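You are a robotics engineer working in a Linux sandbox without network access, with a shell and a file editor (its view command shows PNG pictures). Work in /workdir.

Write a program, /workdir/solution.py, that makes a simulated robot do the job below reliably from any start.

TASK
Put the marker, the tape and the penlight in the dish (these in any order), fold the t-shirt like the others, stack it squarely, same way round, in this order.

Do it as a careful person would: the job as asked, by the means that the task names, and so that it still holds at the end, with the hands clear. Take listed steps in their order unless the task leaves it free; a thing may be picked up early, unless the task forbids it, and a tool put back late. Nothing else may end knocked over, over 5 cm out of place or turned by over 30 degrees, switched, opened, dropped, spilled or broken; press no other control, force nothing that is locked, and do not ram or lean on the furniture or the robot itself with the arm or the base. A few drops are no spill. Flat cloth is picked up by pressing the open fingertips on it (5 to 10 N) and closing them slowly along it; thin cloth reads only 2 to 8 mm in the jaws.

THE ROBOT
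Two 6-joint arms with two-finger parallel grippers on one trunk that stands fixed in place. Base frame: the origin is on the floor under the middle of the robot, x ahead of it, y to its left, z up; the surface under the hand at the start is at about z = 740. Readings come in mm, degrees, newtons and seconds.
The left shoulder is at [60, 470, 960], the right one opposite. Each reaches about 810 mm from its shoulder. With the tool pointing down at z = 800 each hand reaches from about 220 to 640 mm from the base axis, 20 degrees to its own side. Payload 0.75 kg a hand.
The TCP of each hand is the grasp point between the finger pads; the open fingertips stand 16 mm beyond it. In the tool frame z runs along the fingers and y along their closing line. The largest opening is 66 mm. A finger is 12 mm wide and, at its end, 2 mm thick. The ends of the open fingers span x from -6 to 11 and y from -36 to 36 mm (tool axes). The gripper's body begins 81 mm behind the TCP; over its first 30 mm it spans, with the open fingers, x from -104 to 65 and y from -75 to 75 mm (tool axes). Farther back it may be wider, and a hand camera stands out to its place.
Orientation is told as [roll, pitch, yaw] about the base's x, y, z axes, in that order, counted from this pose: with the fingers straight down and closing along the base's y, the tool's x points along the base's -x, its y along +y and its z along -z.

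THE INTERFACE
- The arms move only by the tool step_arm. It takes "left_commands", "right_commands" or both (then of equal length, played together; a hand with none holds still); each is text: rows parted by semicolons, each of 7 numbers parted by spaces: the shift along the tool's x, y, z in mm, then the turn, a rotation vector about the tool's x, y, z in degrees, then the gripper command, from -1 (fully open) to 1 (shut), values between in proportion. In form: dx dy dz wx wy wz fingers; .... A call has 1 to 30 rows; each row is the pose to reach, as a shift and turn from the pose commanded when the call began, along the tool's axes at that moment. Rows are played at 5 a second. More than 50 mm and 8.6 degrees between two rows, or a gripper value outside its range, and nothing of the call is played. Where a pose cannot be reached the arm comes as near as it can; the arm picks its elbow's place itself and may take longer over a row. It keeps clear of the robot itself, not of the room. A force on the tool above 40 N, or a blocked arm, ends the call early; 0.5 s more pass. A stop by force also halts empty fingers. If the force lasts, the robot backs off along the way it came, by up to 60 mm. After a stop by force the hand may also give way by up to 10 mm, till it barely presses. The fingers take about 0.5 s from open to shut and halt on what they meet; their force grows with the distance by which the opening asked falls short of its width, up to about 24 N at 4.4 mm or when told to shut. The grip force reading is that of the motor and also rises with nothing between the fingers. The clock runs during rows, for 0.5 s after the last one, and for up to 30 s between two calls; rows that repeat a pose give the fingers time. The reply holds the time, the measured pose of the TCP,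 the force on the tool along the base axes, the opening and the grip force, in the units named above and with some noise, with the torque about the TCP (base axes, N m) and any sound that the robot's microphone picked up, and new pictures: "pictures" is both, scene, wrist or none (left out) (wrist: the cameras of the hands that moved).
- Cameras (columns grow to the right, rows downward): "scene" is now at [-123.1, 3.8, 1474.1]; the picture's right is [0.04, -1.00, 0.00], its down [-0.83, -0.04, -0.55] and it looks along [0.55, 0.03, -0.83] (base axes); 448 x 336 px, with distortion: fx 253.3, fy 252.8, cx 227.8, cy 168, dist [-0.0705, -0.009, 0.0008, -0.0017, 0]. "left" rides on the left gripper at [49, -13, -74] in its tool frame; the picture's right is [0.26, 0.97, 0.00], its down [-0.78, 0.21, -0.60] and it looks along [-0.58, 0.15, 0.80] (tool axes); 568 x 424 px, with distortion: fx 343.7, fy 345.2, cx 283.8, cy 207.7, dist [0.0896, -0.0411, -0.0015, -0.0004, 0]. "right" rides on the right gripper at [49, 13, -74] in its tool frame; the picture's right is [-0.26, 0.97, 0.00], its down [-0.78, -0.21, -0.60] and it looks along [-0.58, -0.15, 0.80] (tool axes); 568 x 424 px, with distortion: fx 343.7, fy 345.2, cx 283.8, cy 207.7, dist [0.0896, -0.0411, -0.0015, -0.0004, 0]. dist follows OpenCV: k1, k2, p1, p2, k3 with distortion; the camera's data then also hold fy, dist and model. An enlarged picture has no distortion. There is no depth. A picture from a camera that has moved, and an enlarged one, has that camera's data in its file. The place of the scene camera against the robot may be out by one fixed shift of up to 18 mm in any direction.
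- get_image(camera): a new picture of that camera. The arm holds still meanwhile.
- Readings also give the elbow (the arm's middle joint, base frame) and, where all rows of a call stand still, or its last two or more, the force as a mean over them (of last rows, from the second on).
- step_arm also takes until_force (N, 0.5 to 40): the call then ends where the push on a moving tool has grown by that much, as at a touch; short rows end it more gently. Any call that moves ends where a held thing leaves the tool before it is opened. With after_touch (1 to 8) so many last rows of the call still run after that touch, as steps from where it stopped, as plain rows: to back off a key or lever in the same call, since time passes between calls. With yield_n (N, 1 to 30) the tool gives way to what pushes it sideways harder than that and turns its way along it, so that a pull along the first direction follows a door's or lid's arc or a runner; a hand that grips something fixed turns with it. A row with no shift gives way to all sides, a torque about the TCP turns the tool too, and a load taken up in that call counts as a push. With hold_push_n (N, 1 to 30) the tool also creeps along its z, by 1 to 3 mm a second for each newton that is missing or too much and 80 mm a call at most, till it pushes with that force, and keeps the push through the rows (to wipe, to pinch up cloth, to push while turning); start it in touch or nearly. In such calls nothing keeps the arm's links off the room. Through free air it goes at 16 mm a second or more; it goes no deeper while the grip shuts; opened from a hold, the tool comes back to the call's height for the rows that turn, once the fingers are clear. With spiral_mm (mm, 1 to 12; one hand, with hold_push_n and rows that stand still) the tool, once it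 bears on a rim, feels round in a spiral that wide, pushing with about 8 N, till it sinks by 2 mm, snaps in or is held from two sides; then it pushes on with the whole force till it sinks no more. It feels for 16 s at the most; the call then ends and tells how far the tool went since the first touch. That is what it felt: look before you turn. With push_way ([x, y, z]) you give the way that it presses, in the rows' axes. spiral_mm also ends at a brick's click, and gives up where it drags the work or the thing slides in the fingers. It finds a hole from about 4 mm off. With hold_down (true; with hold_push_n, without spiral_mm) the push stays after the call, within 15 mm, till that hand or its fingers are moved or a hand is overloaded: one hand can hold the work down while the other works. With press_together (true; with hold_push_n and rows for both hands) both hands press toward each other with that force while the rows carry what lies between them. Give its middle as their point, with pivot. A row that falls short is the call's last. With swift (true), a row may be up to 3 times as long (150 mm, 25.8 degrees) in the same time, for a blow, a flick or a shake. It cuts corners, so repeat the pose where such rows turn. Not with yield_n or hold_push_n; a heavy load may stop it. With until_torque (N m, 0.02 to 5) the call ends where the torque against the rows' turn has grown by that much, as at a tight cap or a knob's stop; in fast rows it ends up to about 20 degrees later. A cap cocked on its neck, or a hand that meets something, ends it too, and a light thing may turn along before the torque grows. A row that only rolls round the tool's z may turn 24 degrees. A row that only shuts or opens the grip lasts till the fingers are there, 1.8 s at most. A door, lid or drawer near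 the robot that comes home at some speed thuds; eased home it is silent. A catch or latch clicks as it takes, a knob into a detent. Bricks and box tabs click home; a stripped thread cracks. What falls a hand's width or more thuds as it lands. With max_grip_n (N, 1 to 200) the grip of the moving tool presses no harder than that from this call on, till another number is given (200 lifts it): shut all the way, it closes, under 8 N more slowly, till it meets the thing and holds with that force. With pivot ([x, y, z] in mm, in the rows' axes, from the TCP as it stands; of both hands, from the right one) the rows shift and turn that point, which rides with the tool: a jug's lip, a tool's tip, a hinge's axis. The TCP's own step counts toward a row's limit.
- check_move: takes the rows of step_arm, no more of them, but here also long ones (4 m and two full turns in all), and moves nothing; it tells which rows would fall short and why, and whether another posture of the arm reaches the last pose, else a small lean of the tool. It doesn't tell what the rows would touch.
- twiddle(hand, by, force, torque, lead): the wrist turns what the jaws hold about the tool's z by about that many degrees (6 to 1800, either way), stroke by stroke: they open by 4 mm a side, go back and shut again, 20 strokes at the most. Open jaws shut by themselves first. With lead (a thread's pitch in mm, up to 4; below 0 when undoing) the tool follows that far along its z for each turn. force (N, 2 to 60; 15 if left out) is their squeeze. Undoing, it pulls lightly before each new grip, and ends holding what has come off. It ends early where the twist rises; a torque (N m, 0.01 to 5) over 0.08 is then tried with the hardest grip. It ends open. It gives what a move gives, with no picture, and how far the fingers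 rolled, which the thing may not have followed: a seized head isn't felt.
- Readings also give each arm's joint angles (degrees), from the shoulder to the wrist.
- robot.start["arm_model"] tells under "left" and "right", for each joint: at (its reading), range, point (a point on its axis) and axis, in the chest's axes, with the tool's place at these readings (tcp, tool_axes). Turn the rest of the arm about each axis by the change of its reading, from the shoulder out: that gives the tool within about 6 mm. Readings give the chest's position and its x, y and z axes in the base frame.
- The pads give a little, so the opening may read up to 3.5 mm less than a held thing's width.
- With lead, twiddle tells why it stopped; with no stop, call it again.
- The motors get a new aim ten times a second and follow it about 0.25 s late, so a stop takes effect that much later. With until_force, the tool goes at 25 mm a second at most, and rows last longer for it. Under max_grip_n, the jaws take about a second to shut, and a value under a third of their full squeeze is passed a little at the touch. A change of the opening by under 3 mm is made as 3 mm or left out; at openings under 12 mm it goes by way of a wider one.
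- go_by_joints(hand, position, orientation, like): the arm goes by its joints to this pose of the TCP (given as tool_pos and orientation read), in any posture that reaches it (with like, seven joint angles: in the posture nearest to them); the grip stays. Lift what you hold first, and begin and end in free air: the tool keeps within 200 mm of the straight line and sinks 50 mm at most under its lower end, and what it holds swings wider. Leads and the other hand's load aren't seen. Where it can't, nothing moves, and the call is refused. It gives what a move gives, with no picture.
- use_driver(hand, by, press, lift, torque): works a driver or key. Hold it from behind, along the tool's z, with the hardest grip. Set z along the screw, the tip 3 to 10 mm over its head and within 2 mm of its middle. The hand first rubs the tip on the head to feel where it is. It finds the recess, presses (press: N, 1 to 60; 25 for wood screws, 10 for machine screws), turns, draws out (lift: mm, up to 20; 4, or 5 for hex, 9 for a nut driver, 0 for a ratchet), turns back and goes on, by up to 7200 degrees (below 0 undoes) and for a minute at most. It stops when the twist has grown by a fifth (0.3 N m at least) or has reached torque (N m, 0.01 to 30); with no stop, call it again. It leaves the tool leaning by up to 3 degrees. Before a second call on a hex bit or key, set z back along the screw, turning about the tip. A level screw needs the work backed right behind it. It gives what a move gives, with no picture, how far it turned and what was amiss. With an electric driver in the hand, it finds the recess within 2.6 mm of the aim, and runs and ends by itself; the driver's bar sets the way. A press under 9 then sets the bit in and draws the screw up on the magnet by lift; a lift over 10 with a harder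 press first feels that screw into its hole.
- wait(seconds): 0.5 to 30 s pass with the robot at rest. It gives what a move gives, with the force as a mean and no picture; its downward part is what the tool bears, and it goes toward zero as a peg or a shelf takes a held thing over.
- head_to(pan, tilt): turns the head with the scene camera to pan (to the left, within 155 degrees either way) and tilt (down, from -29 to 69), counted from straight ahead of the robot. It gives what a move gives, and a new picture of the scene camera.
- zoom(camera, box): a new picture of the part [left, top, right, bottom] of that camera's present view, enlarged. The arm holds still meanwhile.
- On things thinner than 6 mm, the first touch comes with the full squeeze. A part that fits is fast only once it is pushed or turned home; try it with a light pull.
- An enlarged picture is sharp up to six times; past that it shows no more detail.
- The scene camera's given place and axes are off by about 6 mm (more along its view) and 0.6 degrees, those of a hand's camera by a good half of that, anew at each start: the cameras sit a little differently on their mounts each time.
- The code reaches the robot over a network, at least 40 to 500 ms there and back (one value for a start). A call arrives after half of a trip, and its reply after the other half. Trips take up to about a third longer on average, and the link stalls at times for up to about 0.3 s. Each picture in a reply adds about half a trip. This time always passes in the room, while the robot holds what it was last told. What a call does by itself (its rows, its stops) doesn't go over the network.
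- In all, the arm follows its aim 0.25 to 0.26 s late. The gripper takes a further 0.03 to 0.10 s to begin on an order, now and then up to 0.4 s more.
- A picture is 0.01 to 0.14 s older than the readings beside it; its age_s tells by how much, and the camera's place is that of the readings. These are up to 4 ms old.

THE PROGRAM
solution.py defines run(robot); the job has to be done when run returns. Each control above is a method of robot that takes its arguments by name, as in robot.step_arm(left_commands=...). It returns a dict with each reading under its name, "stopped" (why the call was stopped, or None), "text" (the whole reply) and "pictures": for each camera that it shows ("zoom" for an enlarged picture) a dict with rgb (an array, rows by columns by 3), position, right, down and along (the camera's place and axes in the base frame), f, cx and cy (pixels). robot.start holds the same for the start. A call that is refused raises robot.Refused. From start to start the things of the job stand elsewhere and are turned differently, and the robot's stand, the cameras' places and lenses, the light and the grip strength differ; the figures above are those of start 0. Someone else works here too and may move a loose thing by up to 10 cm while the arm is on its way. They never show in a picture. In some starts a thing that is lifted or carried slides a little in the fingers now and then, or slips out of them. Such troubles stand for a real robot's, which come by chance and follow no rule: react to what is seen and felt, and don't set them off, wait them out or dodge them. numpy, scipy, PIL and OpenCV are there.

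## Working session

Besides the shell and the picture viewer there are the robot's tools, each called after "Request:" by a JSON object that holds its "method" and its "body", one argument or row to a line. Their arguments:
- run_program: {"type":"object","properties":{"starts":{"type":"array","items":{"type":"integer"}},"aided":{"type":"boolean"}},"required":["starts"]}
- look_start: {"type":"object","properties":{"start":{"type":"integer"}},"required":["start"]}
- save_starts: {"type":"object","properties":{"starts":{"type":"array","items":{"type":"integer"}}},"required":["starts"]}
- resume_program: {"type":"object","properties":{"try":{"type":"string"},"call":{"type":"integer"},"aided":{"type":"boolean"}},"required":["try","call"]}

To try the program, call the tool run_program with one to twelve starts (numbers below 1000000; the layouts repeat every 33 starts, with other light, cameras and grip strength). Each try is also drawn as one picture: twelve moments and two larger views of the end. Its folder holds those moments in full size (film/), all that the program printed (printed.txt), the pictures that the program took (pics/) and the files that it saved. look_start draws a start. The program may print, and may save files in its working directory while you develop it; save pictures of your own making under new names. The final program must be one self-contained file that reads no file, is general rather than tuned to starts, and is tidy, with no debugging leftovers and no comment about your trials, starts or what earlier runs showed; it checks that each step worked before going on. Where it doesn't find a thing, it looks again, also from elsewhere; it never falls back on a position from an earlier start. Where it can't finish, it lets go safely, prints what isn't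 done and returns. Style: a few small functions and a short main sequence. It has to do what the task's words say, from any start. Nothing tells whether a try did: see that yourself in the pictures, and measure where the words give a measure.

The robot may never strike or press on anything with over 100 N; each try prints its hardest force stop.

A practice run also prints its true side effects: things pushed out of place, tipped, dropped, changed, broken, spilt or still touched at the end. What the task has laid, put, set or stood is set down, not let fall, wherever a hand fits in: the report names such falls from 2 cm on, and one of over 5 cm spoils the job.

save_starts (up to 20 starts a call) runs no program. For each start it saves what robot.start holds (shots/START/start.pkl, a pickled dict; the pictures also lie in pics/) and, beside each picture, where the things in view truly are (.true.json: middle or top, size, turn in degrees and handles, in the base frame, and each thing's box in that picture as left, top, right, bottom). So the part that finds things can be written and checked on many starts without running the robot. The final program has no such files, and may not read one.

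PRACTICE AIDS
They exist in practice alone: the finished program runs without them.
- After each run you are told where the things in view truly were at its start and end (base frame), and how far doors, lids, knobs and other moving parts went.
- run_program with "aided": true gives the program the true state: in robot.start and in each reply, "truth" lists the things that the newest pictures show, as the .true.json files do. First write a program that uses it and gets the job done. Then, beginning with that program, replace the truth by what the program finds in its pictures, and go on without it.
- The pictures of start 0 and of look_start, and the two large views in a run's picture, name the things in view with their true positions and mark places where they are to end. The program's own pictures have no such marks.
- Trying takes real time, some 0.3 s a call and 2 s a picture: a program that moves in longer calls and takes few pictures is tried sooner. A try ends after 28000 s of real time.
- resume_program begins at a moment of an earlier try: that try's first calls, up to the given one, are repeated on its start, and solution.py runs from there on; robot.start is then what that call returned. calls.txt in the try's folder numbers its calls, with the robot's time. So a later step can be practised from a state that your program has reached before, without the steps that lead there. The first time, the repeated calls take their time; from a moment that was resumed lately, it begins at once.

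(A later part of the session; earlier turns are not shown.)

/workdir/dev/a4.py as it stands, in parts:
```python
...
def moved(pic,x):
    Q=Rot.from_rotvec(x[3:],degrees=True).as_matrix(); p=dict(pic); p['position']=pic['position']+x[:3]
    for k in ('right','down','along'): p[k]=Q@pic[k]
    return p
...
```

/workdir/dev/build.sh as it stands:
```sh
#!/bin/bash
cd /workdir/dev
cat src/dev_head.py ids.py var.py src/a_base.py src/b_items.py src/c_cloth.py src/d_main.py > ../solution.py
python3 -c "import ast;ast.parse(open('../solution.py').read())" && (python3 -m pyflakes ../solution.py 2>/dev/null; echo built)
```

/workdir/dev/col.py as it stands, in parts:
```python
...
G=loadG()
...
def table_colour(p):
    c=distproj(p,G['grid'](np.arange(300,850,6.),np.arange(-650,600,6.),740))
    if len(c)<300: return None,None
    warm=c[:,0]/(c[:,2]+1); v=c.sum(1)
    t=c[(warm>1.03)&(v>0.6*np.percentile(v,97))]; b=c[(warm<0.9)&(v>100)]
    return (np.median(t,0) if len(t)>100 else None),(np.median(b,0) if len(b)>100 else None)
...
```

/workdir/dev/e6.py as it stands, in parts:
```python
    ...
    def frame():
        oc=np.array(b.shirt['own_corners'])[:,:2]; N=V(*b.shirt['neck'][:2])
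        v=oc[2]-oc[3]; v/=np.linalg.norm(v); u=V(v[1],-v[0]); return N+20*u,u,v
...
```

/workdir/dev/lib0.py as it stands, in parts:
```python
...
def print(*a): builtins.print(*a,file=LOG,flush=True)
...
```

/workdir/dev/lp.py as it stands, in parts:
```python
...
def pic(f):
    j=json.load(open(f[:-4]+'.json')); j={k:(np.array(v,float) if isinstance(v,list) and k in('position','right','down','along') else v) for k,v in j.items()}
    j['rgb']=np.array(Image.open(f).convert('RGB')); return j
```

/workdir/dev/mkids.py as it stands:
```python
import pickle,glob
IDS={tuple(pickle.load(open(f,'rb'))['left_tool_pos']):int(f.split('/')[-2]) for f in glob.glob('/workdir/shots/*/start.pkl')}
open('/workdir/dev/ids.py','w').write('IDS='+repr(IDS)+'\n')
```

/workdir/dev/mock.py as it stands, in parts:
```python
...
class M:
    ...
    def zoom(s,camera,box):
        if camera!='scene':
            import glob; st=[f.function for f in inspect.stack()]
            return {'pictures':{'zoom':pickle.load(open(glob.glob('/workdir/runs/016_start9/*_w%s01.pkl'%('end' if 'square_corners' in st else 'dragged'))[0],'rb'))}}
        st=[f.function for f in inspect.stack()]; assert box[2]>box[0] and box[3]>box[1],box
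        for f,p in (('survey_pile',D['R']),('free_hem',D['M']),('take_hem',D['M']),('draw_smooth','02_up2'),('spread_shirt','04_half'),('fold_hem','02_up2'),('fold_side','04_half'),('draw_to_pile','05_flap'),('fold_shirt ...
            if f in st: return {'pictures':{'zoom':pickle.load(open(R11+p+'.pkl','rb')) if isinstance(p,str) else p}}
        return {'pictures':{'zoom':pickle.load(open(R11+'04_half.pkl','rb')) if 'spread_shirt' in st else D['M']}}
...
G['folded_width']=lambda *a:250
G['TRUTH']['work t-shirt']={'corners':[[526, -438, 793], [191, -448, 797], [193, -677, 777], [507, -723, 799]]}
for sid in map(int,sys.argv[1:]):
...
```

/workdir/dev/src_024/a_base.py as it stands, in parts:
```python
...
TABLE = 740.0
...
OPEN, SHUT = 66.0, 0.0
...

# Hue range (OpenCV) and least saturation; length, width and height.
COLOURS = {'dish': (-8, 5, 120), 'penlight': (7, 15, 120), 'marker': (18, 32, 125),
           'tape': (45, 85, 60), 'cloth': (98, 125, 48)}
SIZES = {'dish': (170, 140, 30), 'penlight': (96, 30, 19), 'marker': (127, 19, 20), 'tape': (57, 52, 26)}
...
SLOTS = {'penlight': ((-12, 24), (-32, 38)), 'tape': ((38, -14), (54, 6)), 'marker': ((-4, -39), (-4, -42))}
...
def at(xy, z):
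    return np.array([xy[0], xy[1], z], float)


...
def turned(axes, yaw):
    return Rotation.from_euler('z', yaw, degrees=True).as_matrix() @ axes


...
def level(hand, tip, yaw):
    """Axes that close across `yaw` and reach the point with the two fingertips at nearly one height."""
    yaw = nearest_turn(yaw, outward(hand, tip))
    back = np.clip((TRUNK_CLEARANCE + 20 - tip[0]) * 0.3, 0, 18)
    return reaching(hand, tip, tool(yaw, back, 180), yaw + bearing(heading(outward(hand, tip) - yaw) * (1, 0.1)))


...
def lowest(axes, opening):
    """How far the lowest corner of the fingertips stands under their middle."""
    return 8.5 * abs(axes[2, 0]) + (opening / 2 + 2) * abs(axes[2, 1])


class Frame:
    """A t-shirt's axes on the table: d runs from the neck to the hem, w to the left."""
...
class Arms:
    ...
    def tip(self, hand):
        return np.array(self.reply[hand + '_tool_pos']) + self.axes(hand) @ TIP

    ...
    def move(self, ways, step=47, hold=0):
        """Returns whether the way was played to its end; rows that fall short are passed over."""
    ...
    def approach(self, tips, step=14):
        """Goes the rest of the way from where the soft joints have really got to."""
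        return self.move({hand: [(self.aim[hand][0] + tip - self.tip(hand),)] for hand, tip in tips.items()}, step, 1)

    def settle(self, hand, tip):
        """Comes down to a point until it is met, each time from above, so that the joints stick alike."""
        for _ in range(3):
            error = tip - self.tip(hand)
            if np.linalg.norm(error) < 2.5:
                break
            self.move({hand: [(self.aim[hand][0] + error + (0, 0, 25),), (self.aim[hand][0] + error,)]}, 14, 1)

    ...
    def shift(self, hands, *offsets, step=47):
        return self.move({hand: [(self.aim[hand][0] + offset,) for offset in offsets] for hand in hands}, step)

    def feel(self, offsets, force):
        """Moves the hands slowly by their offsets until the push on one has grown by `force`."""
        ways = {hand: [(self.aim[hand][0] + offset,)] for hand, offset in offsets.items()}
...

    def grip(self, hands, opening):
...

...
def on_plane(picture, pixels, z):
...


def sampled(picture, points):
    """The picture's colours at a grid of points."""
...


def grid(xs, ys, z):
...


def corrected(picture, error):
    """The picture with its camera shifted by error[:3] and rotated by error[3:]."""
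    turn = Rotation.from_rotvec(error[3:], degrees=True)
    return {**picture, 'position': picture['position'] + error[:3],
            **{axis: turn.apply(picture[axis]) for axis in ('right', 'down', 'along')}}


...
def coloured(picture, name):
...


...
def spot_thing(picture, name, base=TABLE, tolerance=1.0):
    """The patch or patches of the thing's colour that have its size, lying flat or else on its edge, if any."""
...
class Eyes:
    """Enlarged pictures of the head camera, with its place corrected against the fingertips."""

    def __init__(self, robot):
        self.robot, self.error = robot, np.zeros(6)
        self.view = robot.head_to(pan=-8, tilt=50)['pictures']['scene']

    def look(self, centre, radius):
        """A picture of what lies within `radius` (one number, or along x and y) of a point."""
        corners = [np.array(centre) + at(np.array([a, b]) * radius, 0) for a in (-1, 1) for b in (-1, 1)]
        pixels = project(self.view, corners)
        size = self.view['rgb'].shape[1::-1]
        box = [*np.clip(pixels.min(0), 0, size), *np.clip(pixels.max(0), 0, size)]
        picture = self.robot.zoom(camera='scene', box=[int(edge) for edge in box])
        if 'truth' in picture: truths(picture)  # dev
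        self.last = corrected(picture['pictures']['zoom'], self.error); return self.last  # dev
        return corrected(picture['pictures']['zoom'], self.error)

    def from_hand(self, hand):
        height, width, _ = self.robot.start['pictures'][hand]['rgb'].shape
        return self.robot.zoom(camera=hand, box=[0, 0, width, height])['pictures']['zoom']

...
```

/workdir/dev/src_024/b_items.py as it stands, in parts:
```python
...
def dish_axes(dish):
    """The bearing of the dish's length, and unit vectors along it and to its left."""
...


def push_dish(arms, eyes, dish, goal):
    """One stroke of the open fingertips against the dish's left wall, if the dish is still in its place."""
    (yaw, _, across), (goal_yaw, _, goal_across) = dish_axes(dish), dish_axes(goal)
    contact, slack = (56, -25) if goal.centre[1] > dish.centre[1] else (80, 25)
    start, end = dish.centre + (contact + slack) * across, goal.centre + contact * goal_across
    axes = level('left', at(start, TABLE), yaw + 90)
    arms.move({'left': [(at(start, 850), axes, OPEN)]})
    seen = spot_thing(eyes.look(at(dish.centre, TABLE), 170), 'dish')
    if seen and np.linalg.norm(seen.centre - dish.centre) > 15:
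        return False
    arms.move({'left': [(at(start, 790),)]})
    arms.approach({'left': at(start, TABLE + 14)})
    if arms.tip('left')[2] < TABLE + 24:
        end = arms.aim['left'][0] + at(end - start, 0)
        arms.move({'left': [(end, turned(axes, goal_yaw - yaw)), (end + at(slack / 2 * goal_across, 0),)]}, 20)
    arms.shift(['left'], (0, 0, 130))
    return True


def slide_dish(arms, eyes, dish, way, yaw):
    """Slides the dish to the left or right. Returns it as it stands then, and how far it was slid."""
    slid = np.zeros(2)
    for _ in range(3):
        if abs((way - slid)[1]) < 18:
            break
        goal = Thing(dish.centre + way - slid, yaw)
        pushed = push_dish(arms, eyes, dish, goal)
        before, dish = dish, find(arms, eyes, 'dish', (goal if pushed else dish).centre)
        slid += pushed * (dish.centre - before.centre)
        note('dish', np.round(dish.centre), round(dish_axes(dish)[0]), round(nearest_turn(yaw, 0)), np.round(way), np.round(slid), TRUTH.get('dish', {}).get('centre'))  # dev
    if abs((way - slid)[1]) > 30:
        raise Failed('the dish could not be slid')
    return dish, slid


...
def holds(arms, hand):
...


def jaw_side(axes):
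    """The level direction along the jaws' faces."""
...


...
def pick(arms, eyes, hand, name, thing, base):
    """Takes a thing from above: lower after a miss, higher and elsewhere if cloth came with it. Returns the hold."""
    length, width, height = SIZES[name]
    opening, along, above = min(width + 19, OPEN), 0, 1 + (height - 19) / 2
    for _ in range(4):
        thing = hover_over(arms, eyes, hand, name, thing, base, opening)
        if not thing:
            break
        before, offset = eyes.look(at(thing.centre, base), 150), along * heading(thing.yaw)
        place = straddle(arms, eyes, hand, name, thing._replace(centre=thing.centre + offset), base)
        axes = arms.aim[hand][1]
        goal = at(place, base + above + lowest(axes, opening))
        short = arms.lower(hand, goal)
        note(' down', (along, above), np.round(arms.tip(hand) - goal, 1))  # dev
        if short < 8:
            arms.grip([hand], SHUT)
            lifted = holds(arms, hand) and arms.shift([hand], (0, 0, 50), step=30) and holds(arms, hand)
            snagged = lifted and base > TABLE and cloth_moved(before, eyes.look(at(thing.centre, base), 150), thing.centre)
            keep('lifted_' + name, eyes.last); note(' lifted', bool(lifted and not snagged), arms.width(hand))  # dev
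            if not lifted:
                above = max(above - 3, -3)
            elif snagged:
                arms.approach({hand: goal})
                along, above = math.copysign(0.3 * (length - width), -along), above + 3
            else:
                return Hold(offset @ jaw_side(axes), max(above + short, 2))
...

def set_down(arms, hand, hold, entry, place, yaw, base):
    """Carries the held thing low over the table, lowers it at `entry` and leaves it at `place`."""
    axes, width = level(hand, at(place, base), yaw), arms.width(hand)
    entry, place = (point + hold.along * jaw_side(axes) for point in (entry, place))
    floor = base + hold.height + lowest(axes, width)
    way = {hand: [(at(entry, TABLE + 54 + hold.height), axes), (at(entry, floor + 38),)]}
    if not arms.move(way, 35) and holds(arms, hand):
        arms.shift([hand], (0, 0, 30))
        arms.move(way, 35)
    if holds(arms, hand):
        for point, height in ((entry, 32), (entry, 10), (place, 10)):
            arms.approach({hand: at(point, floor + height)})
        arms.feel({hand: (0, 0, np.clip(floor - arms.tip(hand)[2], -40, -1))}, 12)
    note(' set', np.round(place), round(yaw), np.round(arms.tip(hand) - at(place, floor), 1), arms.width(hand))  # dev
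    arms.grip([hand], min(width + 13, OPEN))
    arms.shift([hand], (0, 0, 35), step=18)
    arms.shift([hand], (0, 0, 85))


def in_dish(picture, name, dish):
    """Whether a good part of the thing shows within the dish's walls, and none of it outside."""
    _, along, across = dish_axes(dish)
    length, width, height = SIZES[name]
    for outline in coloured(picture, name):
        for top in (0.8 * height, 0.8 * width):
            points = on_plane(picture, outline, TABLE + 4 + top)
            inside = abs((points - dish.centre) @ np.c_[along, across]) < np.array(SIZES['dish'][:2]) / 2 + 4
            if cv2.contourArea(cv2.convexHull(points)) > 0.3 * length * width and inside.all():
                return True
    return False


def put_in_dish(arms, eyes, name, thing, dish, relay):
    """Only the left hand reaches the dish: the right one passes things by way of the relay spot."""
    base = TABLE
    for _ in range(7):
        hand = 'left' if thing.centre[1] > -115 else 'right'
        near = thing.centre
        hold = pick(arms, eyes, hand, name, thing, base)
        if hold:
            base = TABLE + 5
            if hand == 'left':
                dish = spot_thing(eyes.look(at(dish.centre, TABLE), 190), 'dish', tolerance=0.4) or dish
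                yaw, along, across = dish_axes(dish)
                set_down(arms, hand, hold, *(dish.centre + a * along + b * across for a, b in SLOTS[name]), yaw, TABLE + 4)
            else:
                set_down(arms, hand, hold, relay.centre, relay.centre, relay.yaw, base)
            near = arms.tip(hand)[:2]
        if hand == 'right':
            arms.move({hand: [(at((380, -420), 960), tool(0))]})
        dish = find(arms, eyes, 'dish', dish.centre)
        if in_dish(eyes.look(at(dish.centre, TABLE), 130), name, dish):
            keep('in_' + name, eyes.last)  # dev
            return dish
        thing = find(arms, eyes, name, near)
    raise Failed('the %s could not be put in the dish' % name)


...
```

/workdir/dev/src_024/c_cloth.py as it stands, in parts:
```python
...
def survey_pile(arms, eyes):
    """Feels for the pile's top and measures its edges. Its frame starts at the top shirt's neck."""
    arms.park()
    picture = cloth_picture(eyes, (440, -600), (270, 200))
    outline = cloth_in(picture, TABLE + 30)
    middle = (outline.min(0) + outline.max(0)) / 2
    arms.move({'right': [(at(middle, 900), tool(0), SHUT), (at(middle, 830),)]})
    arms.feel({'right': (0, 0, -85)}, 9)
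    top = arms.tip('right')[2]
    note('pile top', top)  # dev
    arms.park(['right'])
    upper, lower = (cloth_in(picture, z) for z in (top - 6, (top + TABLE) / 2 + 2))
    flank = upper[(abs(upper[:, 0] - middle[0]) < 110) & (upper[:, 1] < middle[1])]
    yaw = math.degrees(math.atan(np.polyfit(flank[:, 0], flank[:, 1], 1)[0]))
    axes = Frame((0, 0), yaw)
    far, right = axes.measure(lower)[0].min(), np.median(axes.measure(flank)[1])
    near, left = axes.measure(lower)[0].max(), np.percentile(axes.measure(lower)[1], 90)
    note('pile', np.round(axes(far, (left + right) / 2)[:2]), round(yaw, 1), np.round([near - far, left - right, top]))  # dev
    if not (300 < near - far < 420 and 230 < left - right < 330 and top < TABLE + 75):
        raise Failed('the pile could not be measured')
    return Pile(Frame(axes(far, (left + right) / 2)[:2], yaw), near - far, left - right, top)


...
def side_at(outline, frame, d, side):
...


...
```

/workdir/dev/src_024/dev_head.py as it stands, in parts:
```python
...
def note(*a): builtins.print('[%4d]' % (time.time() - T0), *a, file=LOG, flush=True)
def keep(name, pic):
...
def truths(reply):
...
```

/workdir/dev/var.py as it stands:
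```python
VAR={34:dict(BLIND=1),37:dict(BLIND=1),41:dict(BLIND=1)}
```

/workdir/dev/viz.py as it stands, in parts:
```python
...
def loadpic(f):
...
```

View /workdir/dev/out/b.png

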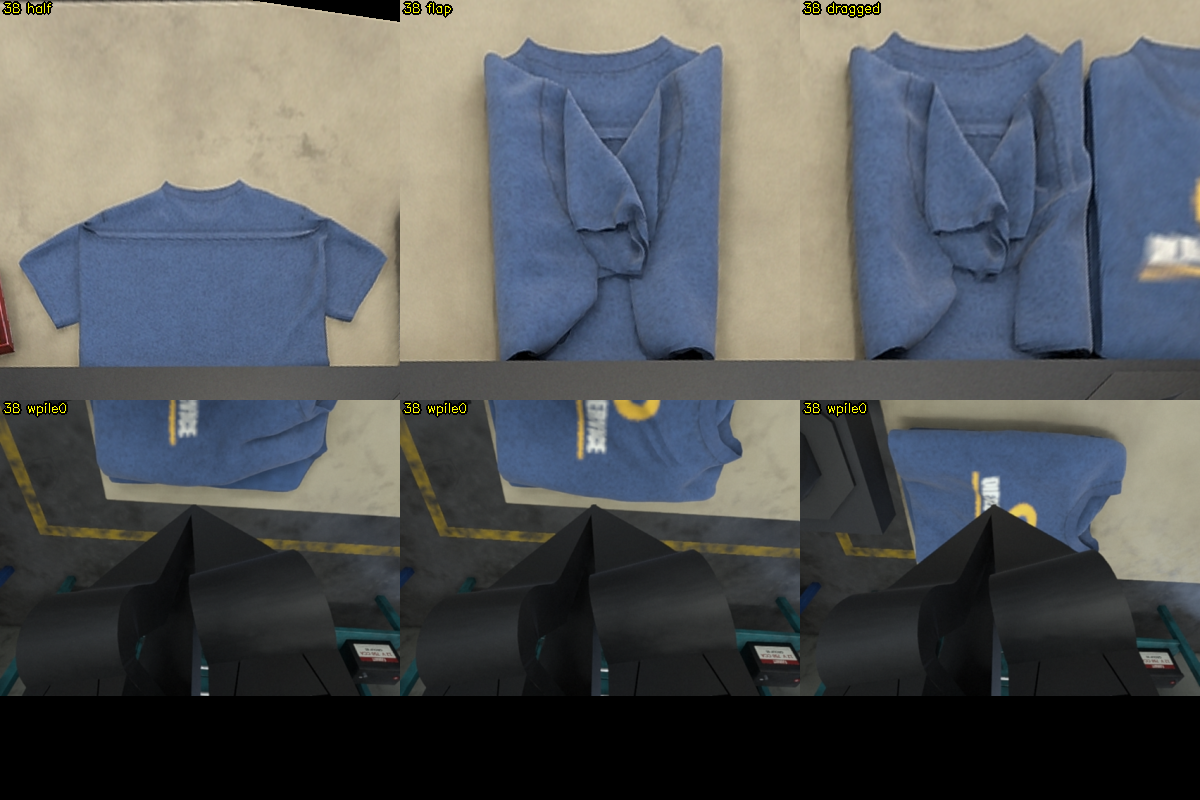

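```bash
cd /workdir/dev && python3 - <<'E'
def edit(p,*pairs):
    s=open(p).read()
    for a,b in pairs:
        assert s.count(a)==1,(s.count(a),a)
        s=s.replace(a,b)
    open(p,'w').write(s)
edit('src/a_base.py',
("# Hue range (OpenCV) and least saturation; length, width and height.\nCOLOURS","TABLE_COLOUR = np.array([1.09, 1.0, 0.84])\n# Hue range (OpenCV) and least saturation; length, width and height.\nCOLOURS"),
('''def corrected(picture, error):''','''def white_balance(picture):
    """The gains that take a camera's colour cast out, judged by the bare table."""
    rgb = sampled(picture, grid(np.arange(250, 850, 5.0), np.arange(-700, 700, 5.0), TABLE)).reshape(-1, 3) + 1.0
    table = rgb[(abs(rgb[:, 0] / rgb[:, 2] - 1.38) < 0.38) & (rgb[:, 1] > 95) & (rgb.max(1) < 250)]
    return TABLE_COLOUR / np.median(table / table[:, 1:2], axis=0) if len(table) > 150 else np.ones(3)


def corrected(picture, error):'''),
('''    """Enlarged pictures of the head camera, with its place corrected against the fingertips."""
''','''    """Enlarged pictures in true colours; the head camera's place is corrected against the fingertips."""
'''),
('''['pictures']['scene']

''','''['pictures']['scene']
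        self.gains = {camera: white_balance(picture) for camera, picture in {**robot.start['pictures'], 'scene': self.view}.items()}
        note('gains', {c: np.round(g, 2) for c, g in self.gains.items()})  # dev

    def enlarged(self, camera, box):
        reply = self.robot.zoom(camera=camera, box=[int(edge) for edge in box])
        if 'truth' in reply and camera == 'scene': truths(reply)  # dev
        picture = reply['pictures']['zoom']
        return {**picture, 'rgb': np.clip(picture['rgb'] * self.gains[camera], 0, 255).astype(np.uint8)}

'''),
('''        picture = self.robot.zoom(camera='scene', box=[int(edge) for edge in box])
        if 'truth' in picture: truths(picture)  # dev
        self.last = corrected(picture['pictures']['zoom'], self.error); return self.last  # dev
        return corrected(picture['pictures']['zoom'], self.error)
''','''        self.last = corrected(self.enlarged('scene', box), self.error); return self.last  # dev
        return corrected(self.enlarged('scene', box), self.error)
'''),
("self.robot.zoom(camera=hand, box=[0, 0, width, height])['pictures']['zoom']","self.enlarged(hand, [0, 0, width, height])"))
edit('src/c_cloth.py',
('''    flank = upper[(abs(upper[:, 0] - middle[0]) < 110) & (upper[:, 1] < middle[1])]
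''','''    rough = Frame(middle, 0)
    flank = np.array([rough(d, side_at(upper, rough, d, -1)) for d in range(-100, 101, 10)])
'''),
("and top < TABLE + 75):","and top < TABLE + 75 and abs(yaw) < 10):"))
s=open('src/b_items.py').read()
a=s.index("    arms.move({'left': [(at(start, 850)"); b=s.index("def slide_dish")
s=s[:a]+'''    arms.move({'left': [(at(start, 850), axes, OPEN), (at(start, 795),)]})
    ready = dish_stays(eyes, dish)
    if ready:
        arms.approach({'left': at(start, TABLE + 14)})
        ready = arms.tip('left')[2] < TABLE + 24 and dish_stays(eyes, dish)
    if ready:
        end = arms.aim['left'][0] + at(end - start, 0)
        arms.move({'left': [(end, turned(axes, goal_yaw - yaw)), (end + at(slack / 2 * goal_across, 0),)]}, 20)
    arms.shift(['left'], (0, 0, 130))
    return ready


'''+s[b:]
s=s.replace('''def push_dish(arms, eyes, dish, goal):
    """One stroke of the open fingertips against the dish's left wall, if the dish is still in its place."""''','''def dish_stays(eyes, dish):
    """Whether the dish, though the hand may hide a part of it, is not seen to have been moved."""
    picture = eyes.look(at(dish.centre, TABLE), 190)
    _, along, across = dish_axes(dish)
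    for outline in coloured(picture, 'dish')[:1]:
        reach = abs((on_plane(picture, outline, TABLE + 15) - dish.centre) @ np.c_[along, across]).max(0)
        keep('stays', picture); note(' stays', np.round(reach - np.array(SIZES['dish'][:2]) / 2))  # dev
        return all(reach < np.array(SIZES['dish'][:2]) / 2 + 26)
    return False


def push_dish(arms, eyes, dish, goal):
    """One stroke of the open fingertips against the dish's left wall. Returns whether it was made."""''')
s=s.replace("    for _ in range(3):\n        if abs((way - slid)","    for _ in range(4):\n        if abs((way - slid)")
s=s.replace("snagged = lifted and base > TABLE and cloth_moved","snagged = lifted and cloth_moved")
a=s.index("def set_down("); b=s.index("def in_dish")
s=s[:a]+'''def carry(arms, hand, hold, place, yaw):
    """Carries the held thing low over the table. Returns whether it arrived."""
    axes = level(hand, at(place, TABLE), yaw)
    way = {hand: [(at(place + hold.along * jaw_side(axes), TABLE + 54 + hold.height), axes)]}
    if not arms.move(way, 35, 1) and holds(arms, hand):
        arms.shift([hand], (0, 0, 30))
        arms.move(way, 35, 1)
    return holds(arms, hand)


def set_down(arms, hand, hold, entry, place, base):
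    """Lowers the held thing at `entry`, leads it to `place` and lets go of it there as it touches."""
    axes, width = arms.aim[hand][1], arms.width(hand)
    floor = base + hold.height + lowest(axes, width)
    for point, height in ((entry, 32), (entry, 10), (place, 10)):
        arms.approach({hand: at(point + hold.along * jaw_side(axes), floor + height)})
    arms.feel({hand: (0, 0, np.clip(floor - arms.tip(hand)[2], -40, -1))}, 12)
    note(' set', np.round(place), np.round(arms.tip(hand) - at(place, floor), 1), arms.width(hand))  # dev
    arms.grip([hand], min(width + 13, OPEN))
    arms.shift([hand], (0, 0, 35), step=18)


def bring_to_dish(arms, eyes, name, hold, dish):
    """Sets the thing that the left hand holds in its place in the dish, wherever that stands by then."""
    for _ in range(3):
        dish = spot_thing(eyes.look(at(dish.centre, TABLE), 230), 'dish', tolerance=0.4) or dish
        yaw, along, across = dish_axes(dish)
        entry, place = (dish.centre + a * along + b * across for a, b in SLOTS[name])
        if not carry(arms, 'left', hold, entry, yaw):
            return
        if dish_stays(eyes, dish):
            break
        carry(arms, 'left', hold, dish.centre + (230, 0), yaw)
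    set_down(arms, 'left', hold, entry, place, TABLE + 4)


'''+s[b:]
a=s.index("            if hand == 'left':\n                dish = spot"); b=s.index("        if hand == 'right':\n            arms.move")
s=s[:a]+'''            if hand == 'left':
                bring_to_dish(arms, eyes, name, hold, dish)
            elif carry(arms, hand, hold, relay.centre, relay.yaw):
                set_down(arms, hand, hold, relay.centre, relay.centre, base)
            near = arms.tip(hand)[:2]
            arms.shift([hand], (0, 0, 85))
'''+s[b:]
open('src/b_items.py','w').write(s)
E
./build.sh; python3 - <<'E'
from col import *
np.set_printoptions(precision=2,suppress=True,linewidth=160)
R={}
for f in sorted(glob.glob('/workdir/shots/*/start.pkl')):
    s=int(f.split('/')[-2]); st=pickle.load(open(f,'rb'))
    for cam,p in st['pictures'].items():
        g=G['white_balance'](p); t,b=table_colour(p)
        if (g==1).all(): print('none',s,cam)
        if b is not None: b=b*g; R.setdefault(cam,[]).append([s,b[0]/b[2],b[1]/b[2]])
for cam,A in R.items():
    A=np.array(A); print(cam,len(A),np.percentile(A[:,1:],[0,3,50,97,100],axis=0).T,A[np.argsort(A[:,1])[[0,-1]],0])
E
```

```text
built
scene 145 [[0.61 0.62 0.64 0.65 0.65]
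 [0.75 0.76 0.76 0.77 0.77]] [  14. 1072.]
right 145 [[0.58 0.61 0.62 0.64 0.64]
 [0.73 0.75 0.76 0.76 0.77]] [1017.   24.]
left 139 [[0.58 0.61 0.62 0.63 0.64]
 [0.73 0.74 0.75 0.76 0.76]] [1073.   22.]
```

```bash
cd /workdir/dev && python3 mkids.py && echo "A=dict(TURN_GRIP=184); VAR={s:A for s in (34,1073,1007,1046,1003,1010)}" > var.py && ./build.sh && sed -i "s/^G\['TRUTH'\]/G['dish_stays']=lambda *a:True\nG['TRUTH']/" mock.py && ITEMS=1 python3 mock.py 2 && python3 - <<'E'
from col import *
from viz import loadpic
out=[]
for f in sorted(glob.glob('../runs/024_start*/*_in_*.pkl')+glob.glob('../runs/024_start*/*rawdish.pkl')):
    p=loadpic(f); t=p['TRUTH']['dish']; dish=G['Thing'](np.array(t['centre'][:2]),t['yaw']+90)
    _,al,ac=G['dish_axes'](dish); o=G['coloured'](p,'dish')[0]
    out.append(abs((G['on_plane'](p,o,755)-dish.centre)@np.c_[al,ac]).max(0)-[85,70])
print(np.percentile(out,[0,50,100],axis=0))
# pile survey on the stored pictures
for s in range(33,45):
    class E:
        def look(self,*a): return P
    class A:
        def __getattr__(self,n): return (lambda *a:np.array([0,0,776.])) 
    for n in ('017','016','018','015'):
        f=f'../runs/024_start{s}/pics/{n}_zoom.png'
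        if os.path.exists(f) and pic(f)['f']<1000: break
    P=pic(f); g=G['white_balance'](pic(f'../runs/024_start{s}/pics/001_scene.png')); P['rgb']=np.clip(P['rgb']*g,0,255).astype(np.uint8)
    L=open(f'../runs/024_start{s}/log.txt').read(); import re
    e=np.array([float(x) for x in re.findall(r'-?\d+\.\d*',L[L.index('calib'):])[:6]]); P=G['corrected'](P,e)
    r=G['survey_pile'](A(),E()); print(s,np.round(r.frame.neck),round(r.frame.yaw,1),np.round(r[1:]))
E
```

```text
built
Stopped, as an edge of the t-shirt lies 56 mm from the pile's. Not made sure of: stacking it squarely, putting the full dish back.
2 147 231.7000000000001
[[ 5.44037004  3.47079603]
 [ 9.5783594   9.5366792 ]
 [12.05347426 16.211843  ]]
33 [ 564. -587.] 0.3 [354. 281. 776.]
34 [ 560. -588.] 0.2 [353. 279. 776.]
35 [ 661. -592.] -0.5 [361. 285. 776.]
36 [ 654. -583.] 0.0 [354. 274. 776.]
37 [ 610. -588.] 0.3 [356. 278. 776.]
38 [ 561. -584.] -0.2 [353. 280. 776.]
39 [ 562. -590.] -0.3 [354. 283. 776.]
40 [ 559. -538.] -0.1 [350. 279. 776.]
41 [ 563. -587.] -0.4 [353. 279. 776.]
42 [ 560. -586.] 0.2 [354. 282. 776.]
43 [ 562. -586.] 0.5 [351. 277. 776.]
44 [ 558. -585.] 0.5 [353. 281. 776.]
```

Request:
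{"method": "run_program", "body": {
  "starts": [34,1061,1073,1030,1007,1004,1046,1002,1003,1008,1010,1022],
  "aided": true
}}

```text
start 34: the program ran to its end; ended at 484 s after 318 calls; force stops 0; side effects: none; picture: runs/030_start34/film.png
truly, at the start (base frame, mm): marker middle [333.0, -344.0, 751.0], turned 27.0 degrees; dish top [308.0, 309.0, 744.0], turned -91.0 degrees; tape middle [462.0, -349.0, 753.0], turned -96.0 degrees; penlight middle [543.0, 386.0, 749.0], turned -2.0 degrees; work t-shirt middle [490.0, -58.0, 750.0], its own corners (two of the hem, then the upper outer ends) [[252.0, -292.0, 742.0], [181.0, 175.0, 750.0], [569.0, 280.0, 747.0], [679.0, -398.0, 744.0]], the middle of its top edge [723.0, -59.0, 742.0], 73% lying open; dish middle [308.0, 309.0, 755.0], turned -91.0 degrees
truly, at the end (base frame, mm): marker middle [302.0, 277.0, 755.0], turned -179.0 degrees; dish top [307.0, 319.0, 744.0], turned -90.0 degrees; tape middle [360.0, 325.0, 757.0], turned 0.0 degrees; penlight middle [278.0, 357.0, 753.0], turned 1.0 degrees; work t-shirt middle [366.0, -598.0, 793.0], its own corners (two of the hem, then the upper outer ends) [[489.0, -499.0, 800.0], [449.0, -690.0, 788.0], [381.0, -547.0, 788.0], [352.0, -536.0, 788.0]], the middle of its top edge [558.0, -609.0, 781.0], 28% lying open; folded t-shirt middle [381.0, -585.0, 769.0], turned -89.0 degrees; folded t-shirt middle [399.0, -591.0, 749.0], turned -91.0 degrees
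The job is done.

start 1061: the program ran to its end; ended at 362 s after 285 calls; force stops 0; side effects: none; picture: runs/030_start1061/film.png
truly, at the start (base frame, mm): marker middle [279.0, -356.0, 751.0], turned 4.0 degrees; dish top [315.0, 272.0, 744.0], turned -83.0 degrees; tape middle [470.0, -362.0, 753.0], turned -109.0 degrees; penlight middle [568.0, 382.0, 749.0], turned -2.0 degrees; work t-shirt middle [490.0, -58.0, 750.0], its own corners (two of the hem, then the upper outer ends) [[252.0, -292.0, 742.0], [181.0, 175.0, 750.0], [569.0, 280.0, 747.0], [679.0, -398.0, 744.0]], the middle of its top edge [723.0, -59.0, 742.0], 73% lying open; dish middle [315.0, 272.0, 755.0], turned -83.0 degrees
truly, at the end (base frame, mm): marker middle [322.0, 248.0, 755.0], turned -170.0 degrees; dish top [318.0, 285.0, 744.0], turned -80.0 degrees; tape middle [370.0, 302.0, 757.0], turned 9.0 degrees; penlight middle [283.0, 319.0, 753.0], turned 10.0 degrees; work t-shirt middle [369.0, -582.0, 793.0], its own corners (two of the hem, then the upper outer ends) [[485.0, -453.0, 801.0], [483.0, -690.0, 793.0], [389.0, -559.0, 789.0], [367.0, -534.0, 789.0]], the middle of its top edge [557.0, -581.0, 781.0], 29% lying open; folded t-shirt middle [381.0, -585.0, 769.0], turned -89.0 degrees; folded t-shirt middle [399.0, -591.0, 749.0], turned -91.0 degrees
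The job is done.

start 1073: the program ran to its end; ended at 395 s after 282 calls; force stops 0; side effects: none; picture: runs/030_start1073/film.png
truly, at the start (base frame, mm): marker middle [270.0, -336.0, 751.0], turned -25.0 degrees; dish top [301.0, 266.0, 744.0], turned -88.0 degrees; tape middle [424.0, -368.0, 753.0], turned -92.0 degrees; penlight middle [484.0, 359.0, 749.0], turned 162.0 degrees; work t-shirt middle [490.0, -58.0, 750.0], its own corners (two of the hem, then the upper outer ends) [[252.0, -292.0, 742.0], [181.0, 175.0, 750.0], [569.0, 280.0, 747.0], [679.0, -398.0, 744.0]], the middle of its top edge [723.0, -59.0, 742.0], 73% lying open; dish middle [301.0, 266.0, 755.0], turned -88.0 degrees
truly, at the end (base frame, mm): marker middle [307.0, 239.0, 755.0], turned -170.0 degrees; dish top [306.0, 280.0, 744.0], turned -84.0 degrees; tape middle [356.0, 295.0, 757.0], turned 6.0 degrees; penlight middle [275.0, 313.0, 753.0], turned -171.0 degrees; work t-shirt middle [370.0, -583.0, 793.0], its own corners (two of the hem, then the upper outer ends) [[479.0, -458.0, 800.0], [487.0, -695.0, 787.0], [388.0, -557.0, 790.0], [362.0, -525.0, 784.0]], the middle of its top edge [560.0, -580.0, 781.0], 29% lying open; folded t-shirt middle [382.0, -585.0, 769.0], turned -89.0 degrees; folded t-shirt middle [400.0, -592.0, 749.0], turned -91.0 degrees
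The job is done.

start 1030: the program ran to its end; ended at 464 s after 283 calls; force stops 0; side effects: none; picture: runs/030_start1030/film.png
truly, at the start (base frame, mm): marker middle [269.0, -334.0, 751.0], turned -2.0 degrees; dish top [297.0, 370.0, 744.0], turned -84.0 degrees; tape middle [453.0, -322.0, 753.0], turned -82.0 degrees; penlight middle [487.0, 429.0, 749.0], turned 98.0 degrees; work t-shirt middle [490.0, -8.0, 750.0], its own corners (two of the hem, then the upper outer ends) [[252.0, -242.0, 742.0], [181.0, 225.0, 750.0], [569.0, 330.0, 747.0], [679.0, -348.0, 744.0]], the middle of its top edge [723.0, -9.0, 742.0], 73% lying open; dish middle [297.0, 370.0, 755.0], turned -84.0 degrees
truly, at the end (base frame, mm): marker middle [304.0, 356.0, 755.0], turned -175.0 degrees; dish top [298.0, 392.0, 744.0], turned -84.0 degrees; tape middle [352.0, 407.0, 757.0], turned 2.0 degrees; penlight middle [272.0, 428.0, 753.0], turned -173.0 degrees; work t-shirt middle [364.0, -529.0, 793.0], its own corners (two of the hem, then the upper outer ends) [[469.0, -403.0, 793.0], [492.0, -648.0, 789.0], [389.0, -499.0, 791.0], [353.0, -444.0, 780.0]], the middle of its top edge [551.0, -537.0, 781.0], 29% lying open; folded t-shirt middle [382.0, -535.0, 769.0], turned -89.0 degrees; folded t-shirt middle [400.0, -541.0, 749.0], turned -91.0 degrees; dish middle [298.0, 392.0, 755.0], turned -84.0 degrees
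The job is done.

start 1007: the program ran to its end; ended at 463 s after 283 calls; force stops 0; side effects: none; picture: runs/030_start1007/film.png
truly, at the start (base frame, mm): marker middle [270.0, -336.0, 751.0], turned -25.0 degrees; dish top [301.0, 266.0, 744.0], turned -88.0 degrees; tape middle [424.0, -368.0, 753.0], turned -92.0 degrees; penlight middle [484.0, 359.0, 749.0], turned 162.0 degrees; work t-shirt middle [490.0, -58.0, 750.0], its own corners (two of the hem, then the upper outer ends) [[252.0, -292.0, 742.0], [181.0, 175.0, 750.0], [569.0, 280.0, 747.0], [679.0, -398.0, 744.0]], the middle of its top edge [723.0, -59.0, 742.0], 73% lying open; dish middle [301.0, 266.0, 755.0], turned -88.0 degrees
truly, at the end (base frame, mm): marker middle [305.0, 250.0, 755.0], turned -170.0 degrees; dish top [303.0, 287.0, 744.0], turned -84.0 degrees; tape middle [354.0, 304.0, 757.0], turned 6.0 degrees; penlight middle [272.0, 323.0, 753.0], turned -170.0 degrees; work t-shirt middle [367.0, -582.0, 792.0], its own corners (two of the hem, then the upper outer ends) [[472.0, -477.0, 799.0], [485.0, -668.0, 789.0], [391.0, -537.0, 792.0], [354.0, -524.0, 781.0]], the middle of its top edge [560.0, -588.0, 781.0], 30% lying open; folded t-shirt middle [382.0, -585.0, 769.0], turned -89.0 degrees; folded t-shirt middle [400.0, -591.0, 749.0], turned -91.0 degrees
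The job is done.

start 1004: the program ran to its end; ended at 498 s after 304 calls; force stops 0; side effects: none; picture: runs/030_start1004/film.png
truly, at the start (base frame, mm): marker middle [282.0, -307.0, 751.0], turned 19.0 degrees; dish top [316.0, 352.0, 744.0], turned -84.0 degrees; tape middle [434.0, -304.0, 753.0], turned -60.0 degrees; penlight middle [496.0, 457.0, 749.0], turned -42.0 degrees; work t-shirt middle [490.0, -8.0, 750.0], its own corners (two of the hem, then the upper outer ends) [[252.0, -242.0, 742.0], [181.0, 225.0, 750.0], [569.0, 330.0, 747.0], [679.0, -348.0, 744.0]], the middle of its top edge [723.0, -9.0, 742.0], 73% lying open; dish middle [316.0, 352.0, 755.0], turned -84.0 degrees
truly, at the end (base frame, mm): marker middle [303.0, 308.0, 755.0], turned -179.0 degrees; dish top [306.0, 353.0, 744.0], turned -87.0 degrees; tape middle [355.0, 363.0, 757.0], turned -179.0 degrees; penlight middle [275.0, 394.0, 753.0], turned 4.0 degrees; work t-shirt middle [377.0, -533.0, 793.0], its own corners (two of the hem, then the upper outer ends) [[492.0, -418.0, 797.0], [489.0, -651.0, 787.0], [405.0, -501.0, 793.0], [369.0, -474.0, 783.0]], the middle of its top edge [565.0, -534.0, 781.0], 29% lying open; folded t-shirt middle [382.0, -535.0, 769.0], turned -89.0 degrees; folded t-shirt middle [400.0, -541.0, 749.0], turned -91.0 degrees
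The job is done.

start 1046: the program ran to its end; ended at 358 s after 295 calls; force stops 1, the hardest at 40 N; side effects: none; picture: runs/030_start1046/film.png
truly, at the start (base frame, mm): marker middle [297.0, -334.0, 751.0], turned -24.0 degrees; dish top [292.0, 337.0, 744.0], turned -87.0 degrees; tape middle [429.0, -359.0, 753.0], turned -105.0 degrees; penlight middle [433.0, 276.0, 749.0], turned -62.0 degrees; work t-shirt middle [490.0, -58.0, 750.0], its own corners (two of the hem, then the upper outer ends) [[252.0, -292.0, 742.0], [181.0, 175.0, 750.0], [569.0, 280.0, 747.0], [679.0, -398.0, 744.0]], the middle of its top edge [723.0, -59.0, 742.0], 73% lying open; dish middle [292.0, 337.0, 755.0], turned -87.0 degrees
truly, at the end (base frame, mm): marker middle [297.0, 309.0, 755.0], turned 178.0 degrees; dish top [295.0, 347.0, 744.0], turned -89.0 degrees; tape middle [350.0, 348.0, 757.0], turned -5.0 degrees; penlight middle [266.0, 384.0, 753.0], turned -3.0 degrees; work t-shirt middle [361.0, -577.0, 793.0], its own corners (two of the hem, then the upper outer ends) [[468.0, -450.0, 790.0], [481.0, -684.0, 792.0], [387.0, -535.0, 787.0], [349.0, -493.0, 780.0]], the middle of its top edge [548.0, -590.0, 781.0], 29% lying open; folded t-shirt middle [382.0, -590.0, 769.0], turned -88.0 degrees; folded t-shirt middle [400.0, -594.0, 749.0], turned -90.0 degrees
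The job is done.

start 1002: the program ran to its end; ended at 497 s after 290 calls; force stops 0; side effects: none; picture: runs/030_start1002/film.png
truly, at the start (base frame, mm): marker middle [317.0, -276.0, 751.0], turned 7.0 degrees; dish top [337.0, 365.0, 744.0], turned -93.0 degrees; tape middle [498.0, -295.0, 753.0], turned -96.0 degrees; penlight middle [568.0, 401.0, 749.0], turned -8.0 degrees; work t-shirt middle [540.0, -8.0, 750.0], its own corners (two of the hem, then the upper outer ends) [[302.0, -242.0, 742.0], [231.0, 225.0, 750.0], [619.0, 330.0, 747.0], [729.0, -348.0, 744.0]], the middle of its top edge [773.0, -9.0, 742.0], 73% lying open; dish middle [337.0, 365.0, 755.0], turned -93.0 degrees; folded t-shirt middle [432.0, -536.0, 769.0], turned -89.0 degrees; folded t-shirt middle [450.0, -543.0, 749.0], turned -91.0 degrees
truly, at the end (base frame, mm): marker middle [326.0, 341.0, 755.0], turned 170.0 degrees; dish top [331.0, 379.0, 744.0], turned -97.0 degrees; tape middle [385.0, 384.0, 757.0], turned -6.0 degrees; penlight middle [310.0, 422.0, 753.0], turned -6.0 degrees; work t-shirt middle [417.0, -544.0, 794.0], its own corners (two of the hem, then the upper outer ends) [[520.0, -427.0, 794.0], [534.0, -644.0, 788.0], [434.0, -502.0, 785.0], [416.0, -476.0, 789.0]], the middle of its top edge [597.0, -553.0, 781.0], 27% lying open; folded t-shirt middle [432.0, -535.0, 769.0], turned -89.0 degrees; folded t-shirt middle [450.0, -542.0, 749.0], turned -91.0 degrees; dish middle [331.0, 379.0, 755.0], turned -97.0 degrees
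The job is done.

start 1003: the program ran to its end; ended at 353 s after 283 calls; force stops 0; side effects: none; picture: runs/030_start1003/film.png
truly, at the start (base frame, mm): marker middle [394.0, -311.0, 751.0], turned -31.0 degrees; dish top [349.0, 380.0, 744.0], turned -87.0 degrees; tape middle [529.0, -296.0, 753.0], turned -92.0 degrees; penlight middle [579.0, 400.0, 749.0], turned 112.0 degrees; work t-shirt middle [540.0, -8.0, 750.0], its own corners (two of the hem, then the upper outer ends) [[302.0, -242.0, 742.0], [231.0, 225.0, 750.0], [619.0, 330.0, 747.0], [729.0, -348.0, 744.0]], the middle of its top edge [773.0, -9.0, 742.0], 73% lying open; dish middle [349.0, 380.0, 755.0], turned -87.0 degrees; folded t-shirt middle [432.0, -536.0, 769.0], turned -89.0 degrees; folded t-shirt middle [450.0, -543.0, 749.0], turned -91.0 degrees
truly, at the end (base frame, mm): marker middle [347.0, 371.0, 755.0], turned -175.0 degrees; dish top [345.0, 406.0, 744.0], turned -86.0 degrees; tape middle [398.0, 421.0, 757.0], turned 4.0 degrees; penlight middle [322.0, 449.0, 753.0], turned -169.0 degrees; work t-shirt middle [414.0, -538.0, 792.0], its own corners (two of the hem, then the upper outer ends) [[532.0, -425.0, 799.0], [536.0, -647.0, 787.0], [445.0, -485.0, 782.0], [409.0, -467.0, 781.0]], the middle of its top edge [602.0, -546.0, 781.0], 29% lying open; folded t-shirt middle [431.0, -535.0, 769.0], turned -89.0 degrees; folded t-shirt middle [449.0, -541.0, 749.0], turned -91.0 degrees; dish middle [345.0, 406.0, 755.0], turned -86.0 degrees
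The job is done.

start 1008: the program ran to its end; ended at 444 s after 370 calls; force stops 0; side effects: none; picture: runs/030_start1008/film.png
truly, at the start (base frame, mm): marker middle [337.0, -314.0, 751.0], turned -22.0 degrees; dish top [346.0, 349.0, 744.0], turned -96.0 degrees; tape middle [471.0, -299.0, 753.0], turned -82.0 degrees; penlight middle [560.0, 404.0, 749.0], turned 80.0 degrees; work t-shirt middle [540.0, -8.0, 750.0], its own corners (two of the hem, then the upper outer ends) [[302.0, -242.0, 742.0], [231.0, 225.0, 750.0], [619.0, 330.0, 747.0], [729.0, -348.0, 744.0]], the middle of its top edge [773.0, -9.0, 742.0], 73% lying open; dish middle [346.0, 349.0, 755.0], turned -96.0 degrees; folded t-shirt middle [432.0, -536.0, 769.0], turned -89.0 degrees; folded t-shirt middle [450.0, -543.0, 749.0], turned -91.0 degrees
truly, at the end (base frame, mm): marker middle [347.0, 308.0, 755.0], turned 173.0 degrees; dish top [347.0, 352.0, 744.0], turned -96.0 degrees; tape middle [401.0, 346.0, 757.0], turned -9.0 degrees; penlight middle [326.0, 391.0, 753.0], turned -8.0 degrees; work t-shirt middle [425.0, -531.0, 793.0], its own corners (two of the hem, then the upper outer ends) [[540.0, -415.0, 800.0], [549.0, -633.0, 788.0], [449.0, -497.0, 785.0], [416.0, -476.0, 784.0]], the middle of its top edge [611.0, -533.0, 781.0], 29% lying open; folded t-shirt middle [432.0, -536.0, 769.0], turned -89.0 degrees; folded t-shirt middle [450.0, -542.0, 749.0], turned -91.0 degrees; dish middle [347.0, 352.0, 755.0], turned -96.0 degrees
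The job is done.

start 1010: the program ran to its end; ended at 345 s after 270 calls; force stops 1, the hardest at 40 N; side effects: none; picture: runs/030_start1010/film.png
truly, at the start (base frame, mm): marker middle [279.0, -379.0, 751.0], turned -5.0 degrees; dish top [302.0, 288.0, 744.0], turned -109.0 degrees; tape middle [401.0, -389.0, 753.0], turned -107.0 degrees; penlight middle [442.0, 269.0, 749.0], turned -94.0 degrees; work t-shirt middle [490.0, -108.0, 750.0], its own corners (two of the hem, then the upper outer ends) [[252.0, -342.0, 742.0], [181.0, 125.0, 750.0], [569.0, 230.0, 747.0], [679.0, -448.0, 744.0]], the middle of its top edge [723.0, -109.0, 742.0], 73% lying open; dish middle [302.0, 288.0, 755.0], turned -109.0 degrees; folded t-shirt middle [382.0, -636.0, 769.0], turned -89.0 degrees; folded t-shirt middle [400.0, -643.0, 749.0], turned -91.0 degrees
truly, at the end (base frame, mm): marker middle [274.0, 252.0, 755.0], turned 160.0 degrees; dish top [294.0, 288.0, 744.0], turned -109.0 degrees; tape middle [341.0, 281.0, 757.0], turned -21.0 degrees; penlight middle [279.0, 335.0, 753.0], turned -19.0 degrees; work t-shirt middle [364.0, -638.0, 793.0], its own corners (two of the hem, then the upper outer ends) [[484.0, -530.0, 793.0], [472.0, -741.0, 790.0], [387.0, -577.0, 780.0], [357.0, -595.0, 786.0]], the middle of its top edge [550.0, -644.0, 781.0], 27% lying open; folded t-shirt middle [381.0, -637.0, 769.0], turned -88.0 degrees; folded t-shirt middle [399.0, -642.0, 749.0], turned -91.0 degrees
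The job is done.

start 1022: the program ran to its end; ended at 388 s after 294 calls; force stops 0; side effects: none; picture: runs/030_start1022/film.png
truly, at the start (base frame, mm): marker middle [324.0, -318.0, 751.0], turned -9.0 degrees; dish top [347.0, 354.0, 744.0], turned -94.0 degrees; tape middle [542.0, -317.0, 753.0], turned -118.0 degrees; penlight middle [563.0, 443.0, 749.0], turned 156.0 degrees; work t-shirt middle [540.0, -8.0, 750.0], its own corners (two of the hem, then the upper outer ends) [[302.0, -242.0, 742.0], [231.0, 225.0, 750.0], [619.0, 330.0, 747.0], [729.0, -348.0, 744.0]], the middle of its top edge [773.0, -9.0, 742.0], 73% lying open; dish middle [347.0, 354.0, 755.0], turned -94.0 degrees
truly, at the end (base frame, mm): marker middle [338.0, 358.0, 755.0], turned -173.0 degrees; dish top [346.0, 391.0, 744.0], turned -87.0 degrees; tape middle [391.0, 404.0, 757.0], turned 5.0 degrees; penlight middle [329.0, 435.0, 753.0], turned -169.0 degrees; work t-shirt middle [417.0, -535.0, 793.0], its own corners (two of the hem, then the upper outer ends) [[529.0, -434.0, 797.0], [533.0, -630.0, 789.0], [435.0, -498.0, 795.0], [410.0, -486.0, 792.0]], the middle of its top edge [611.0, -542.0, 781.0], 29% lying open; folded t-shirt middle [432.0, -536.0, 769.0], turned -89.0 degrees; folded t-shirt middle [450.0, -542.0, 749.0], turned -91.0 degrees; dish middle [346.0, 391.0, 755.0], turned -87.0 degrees
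The job is done.
```

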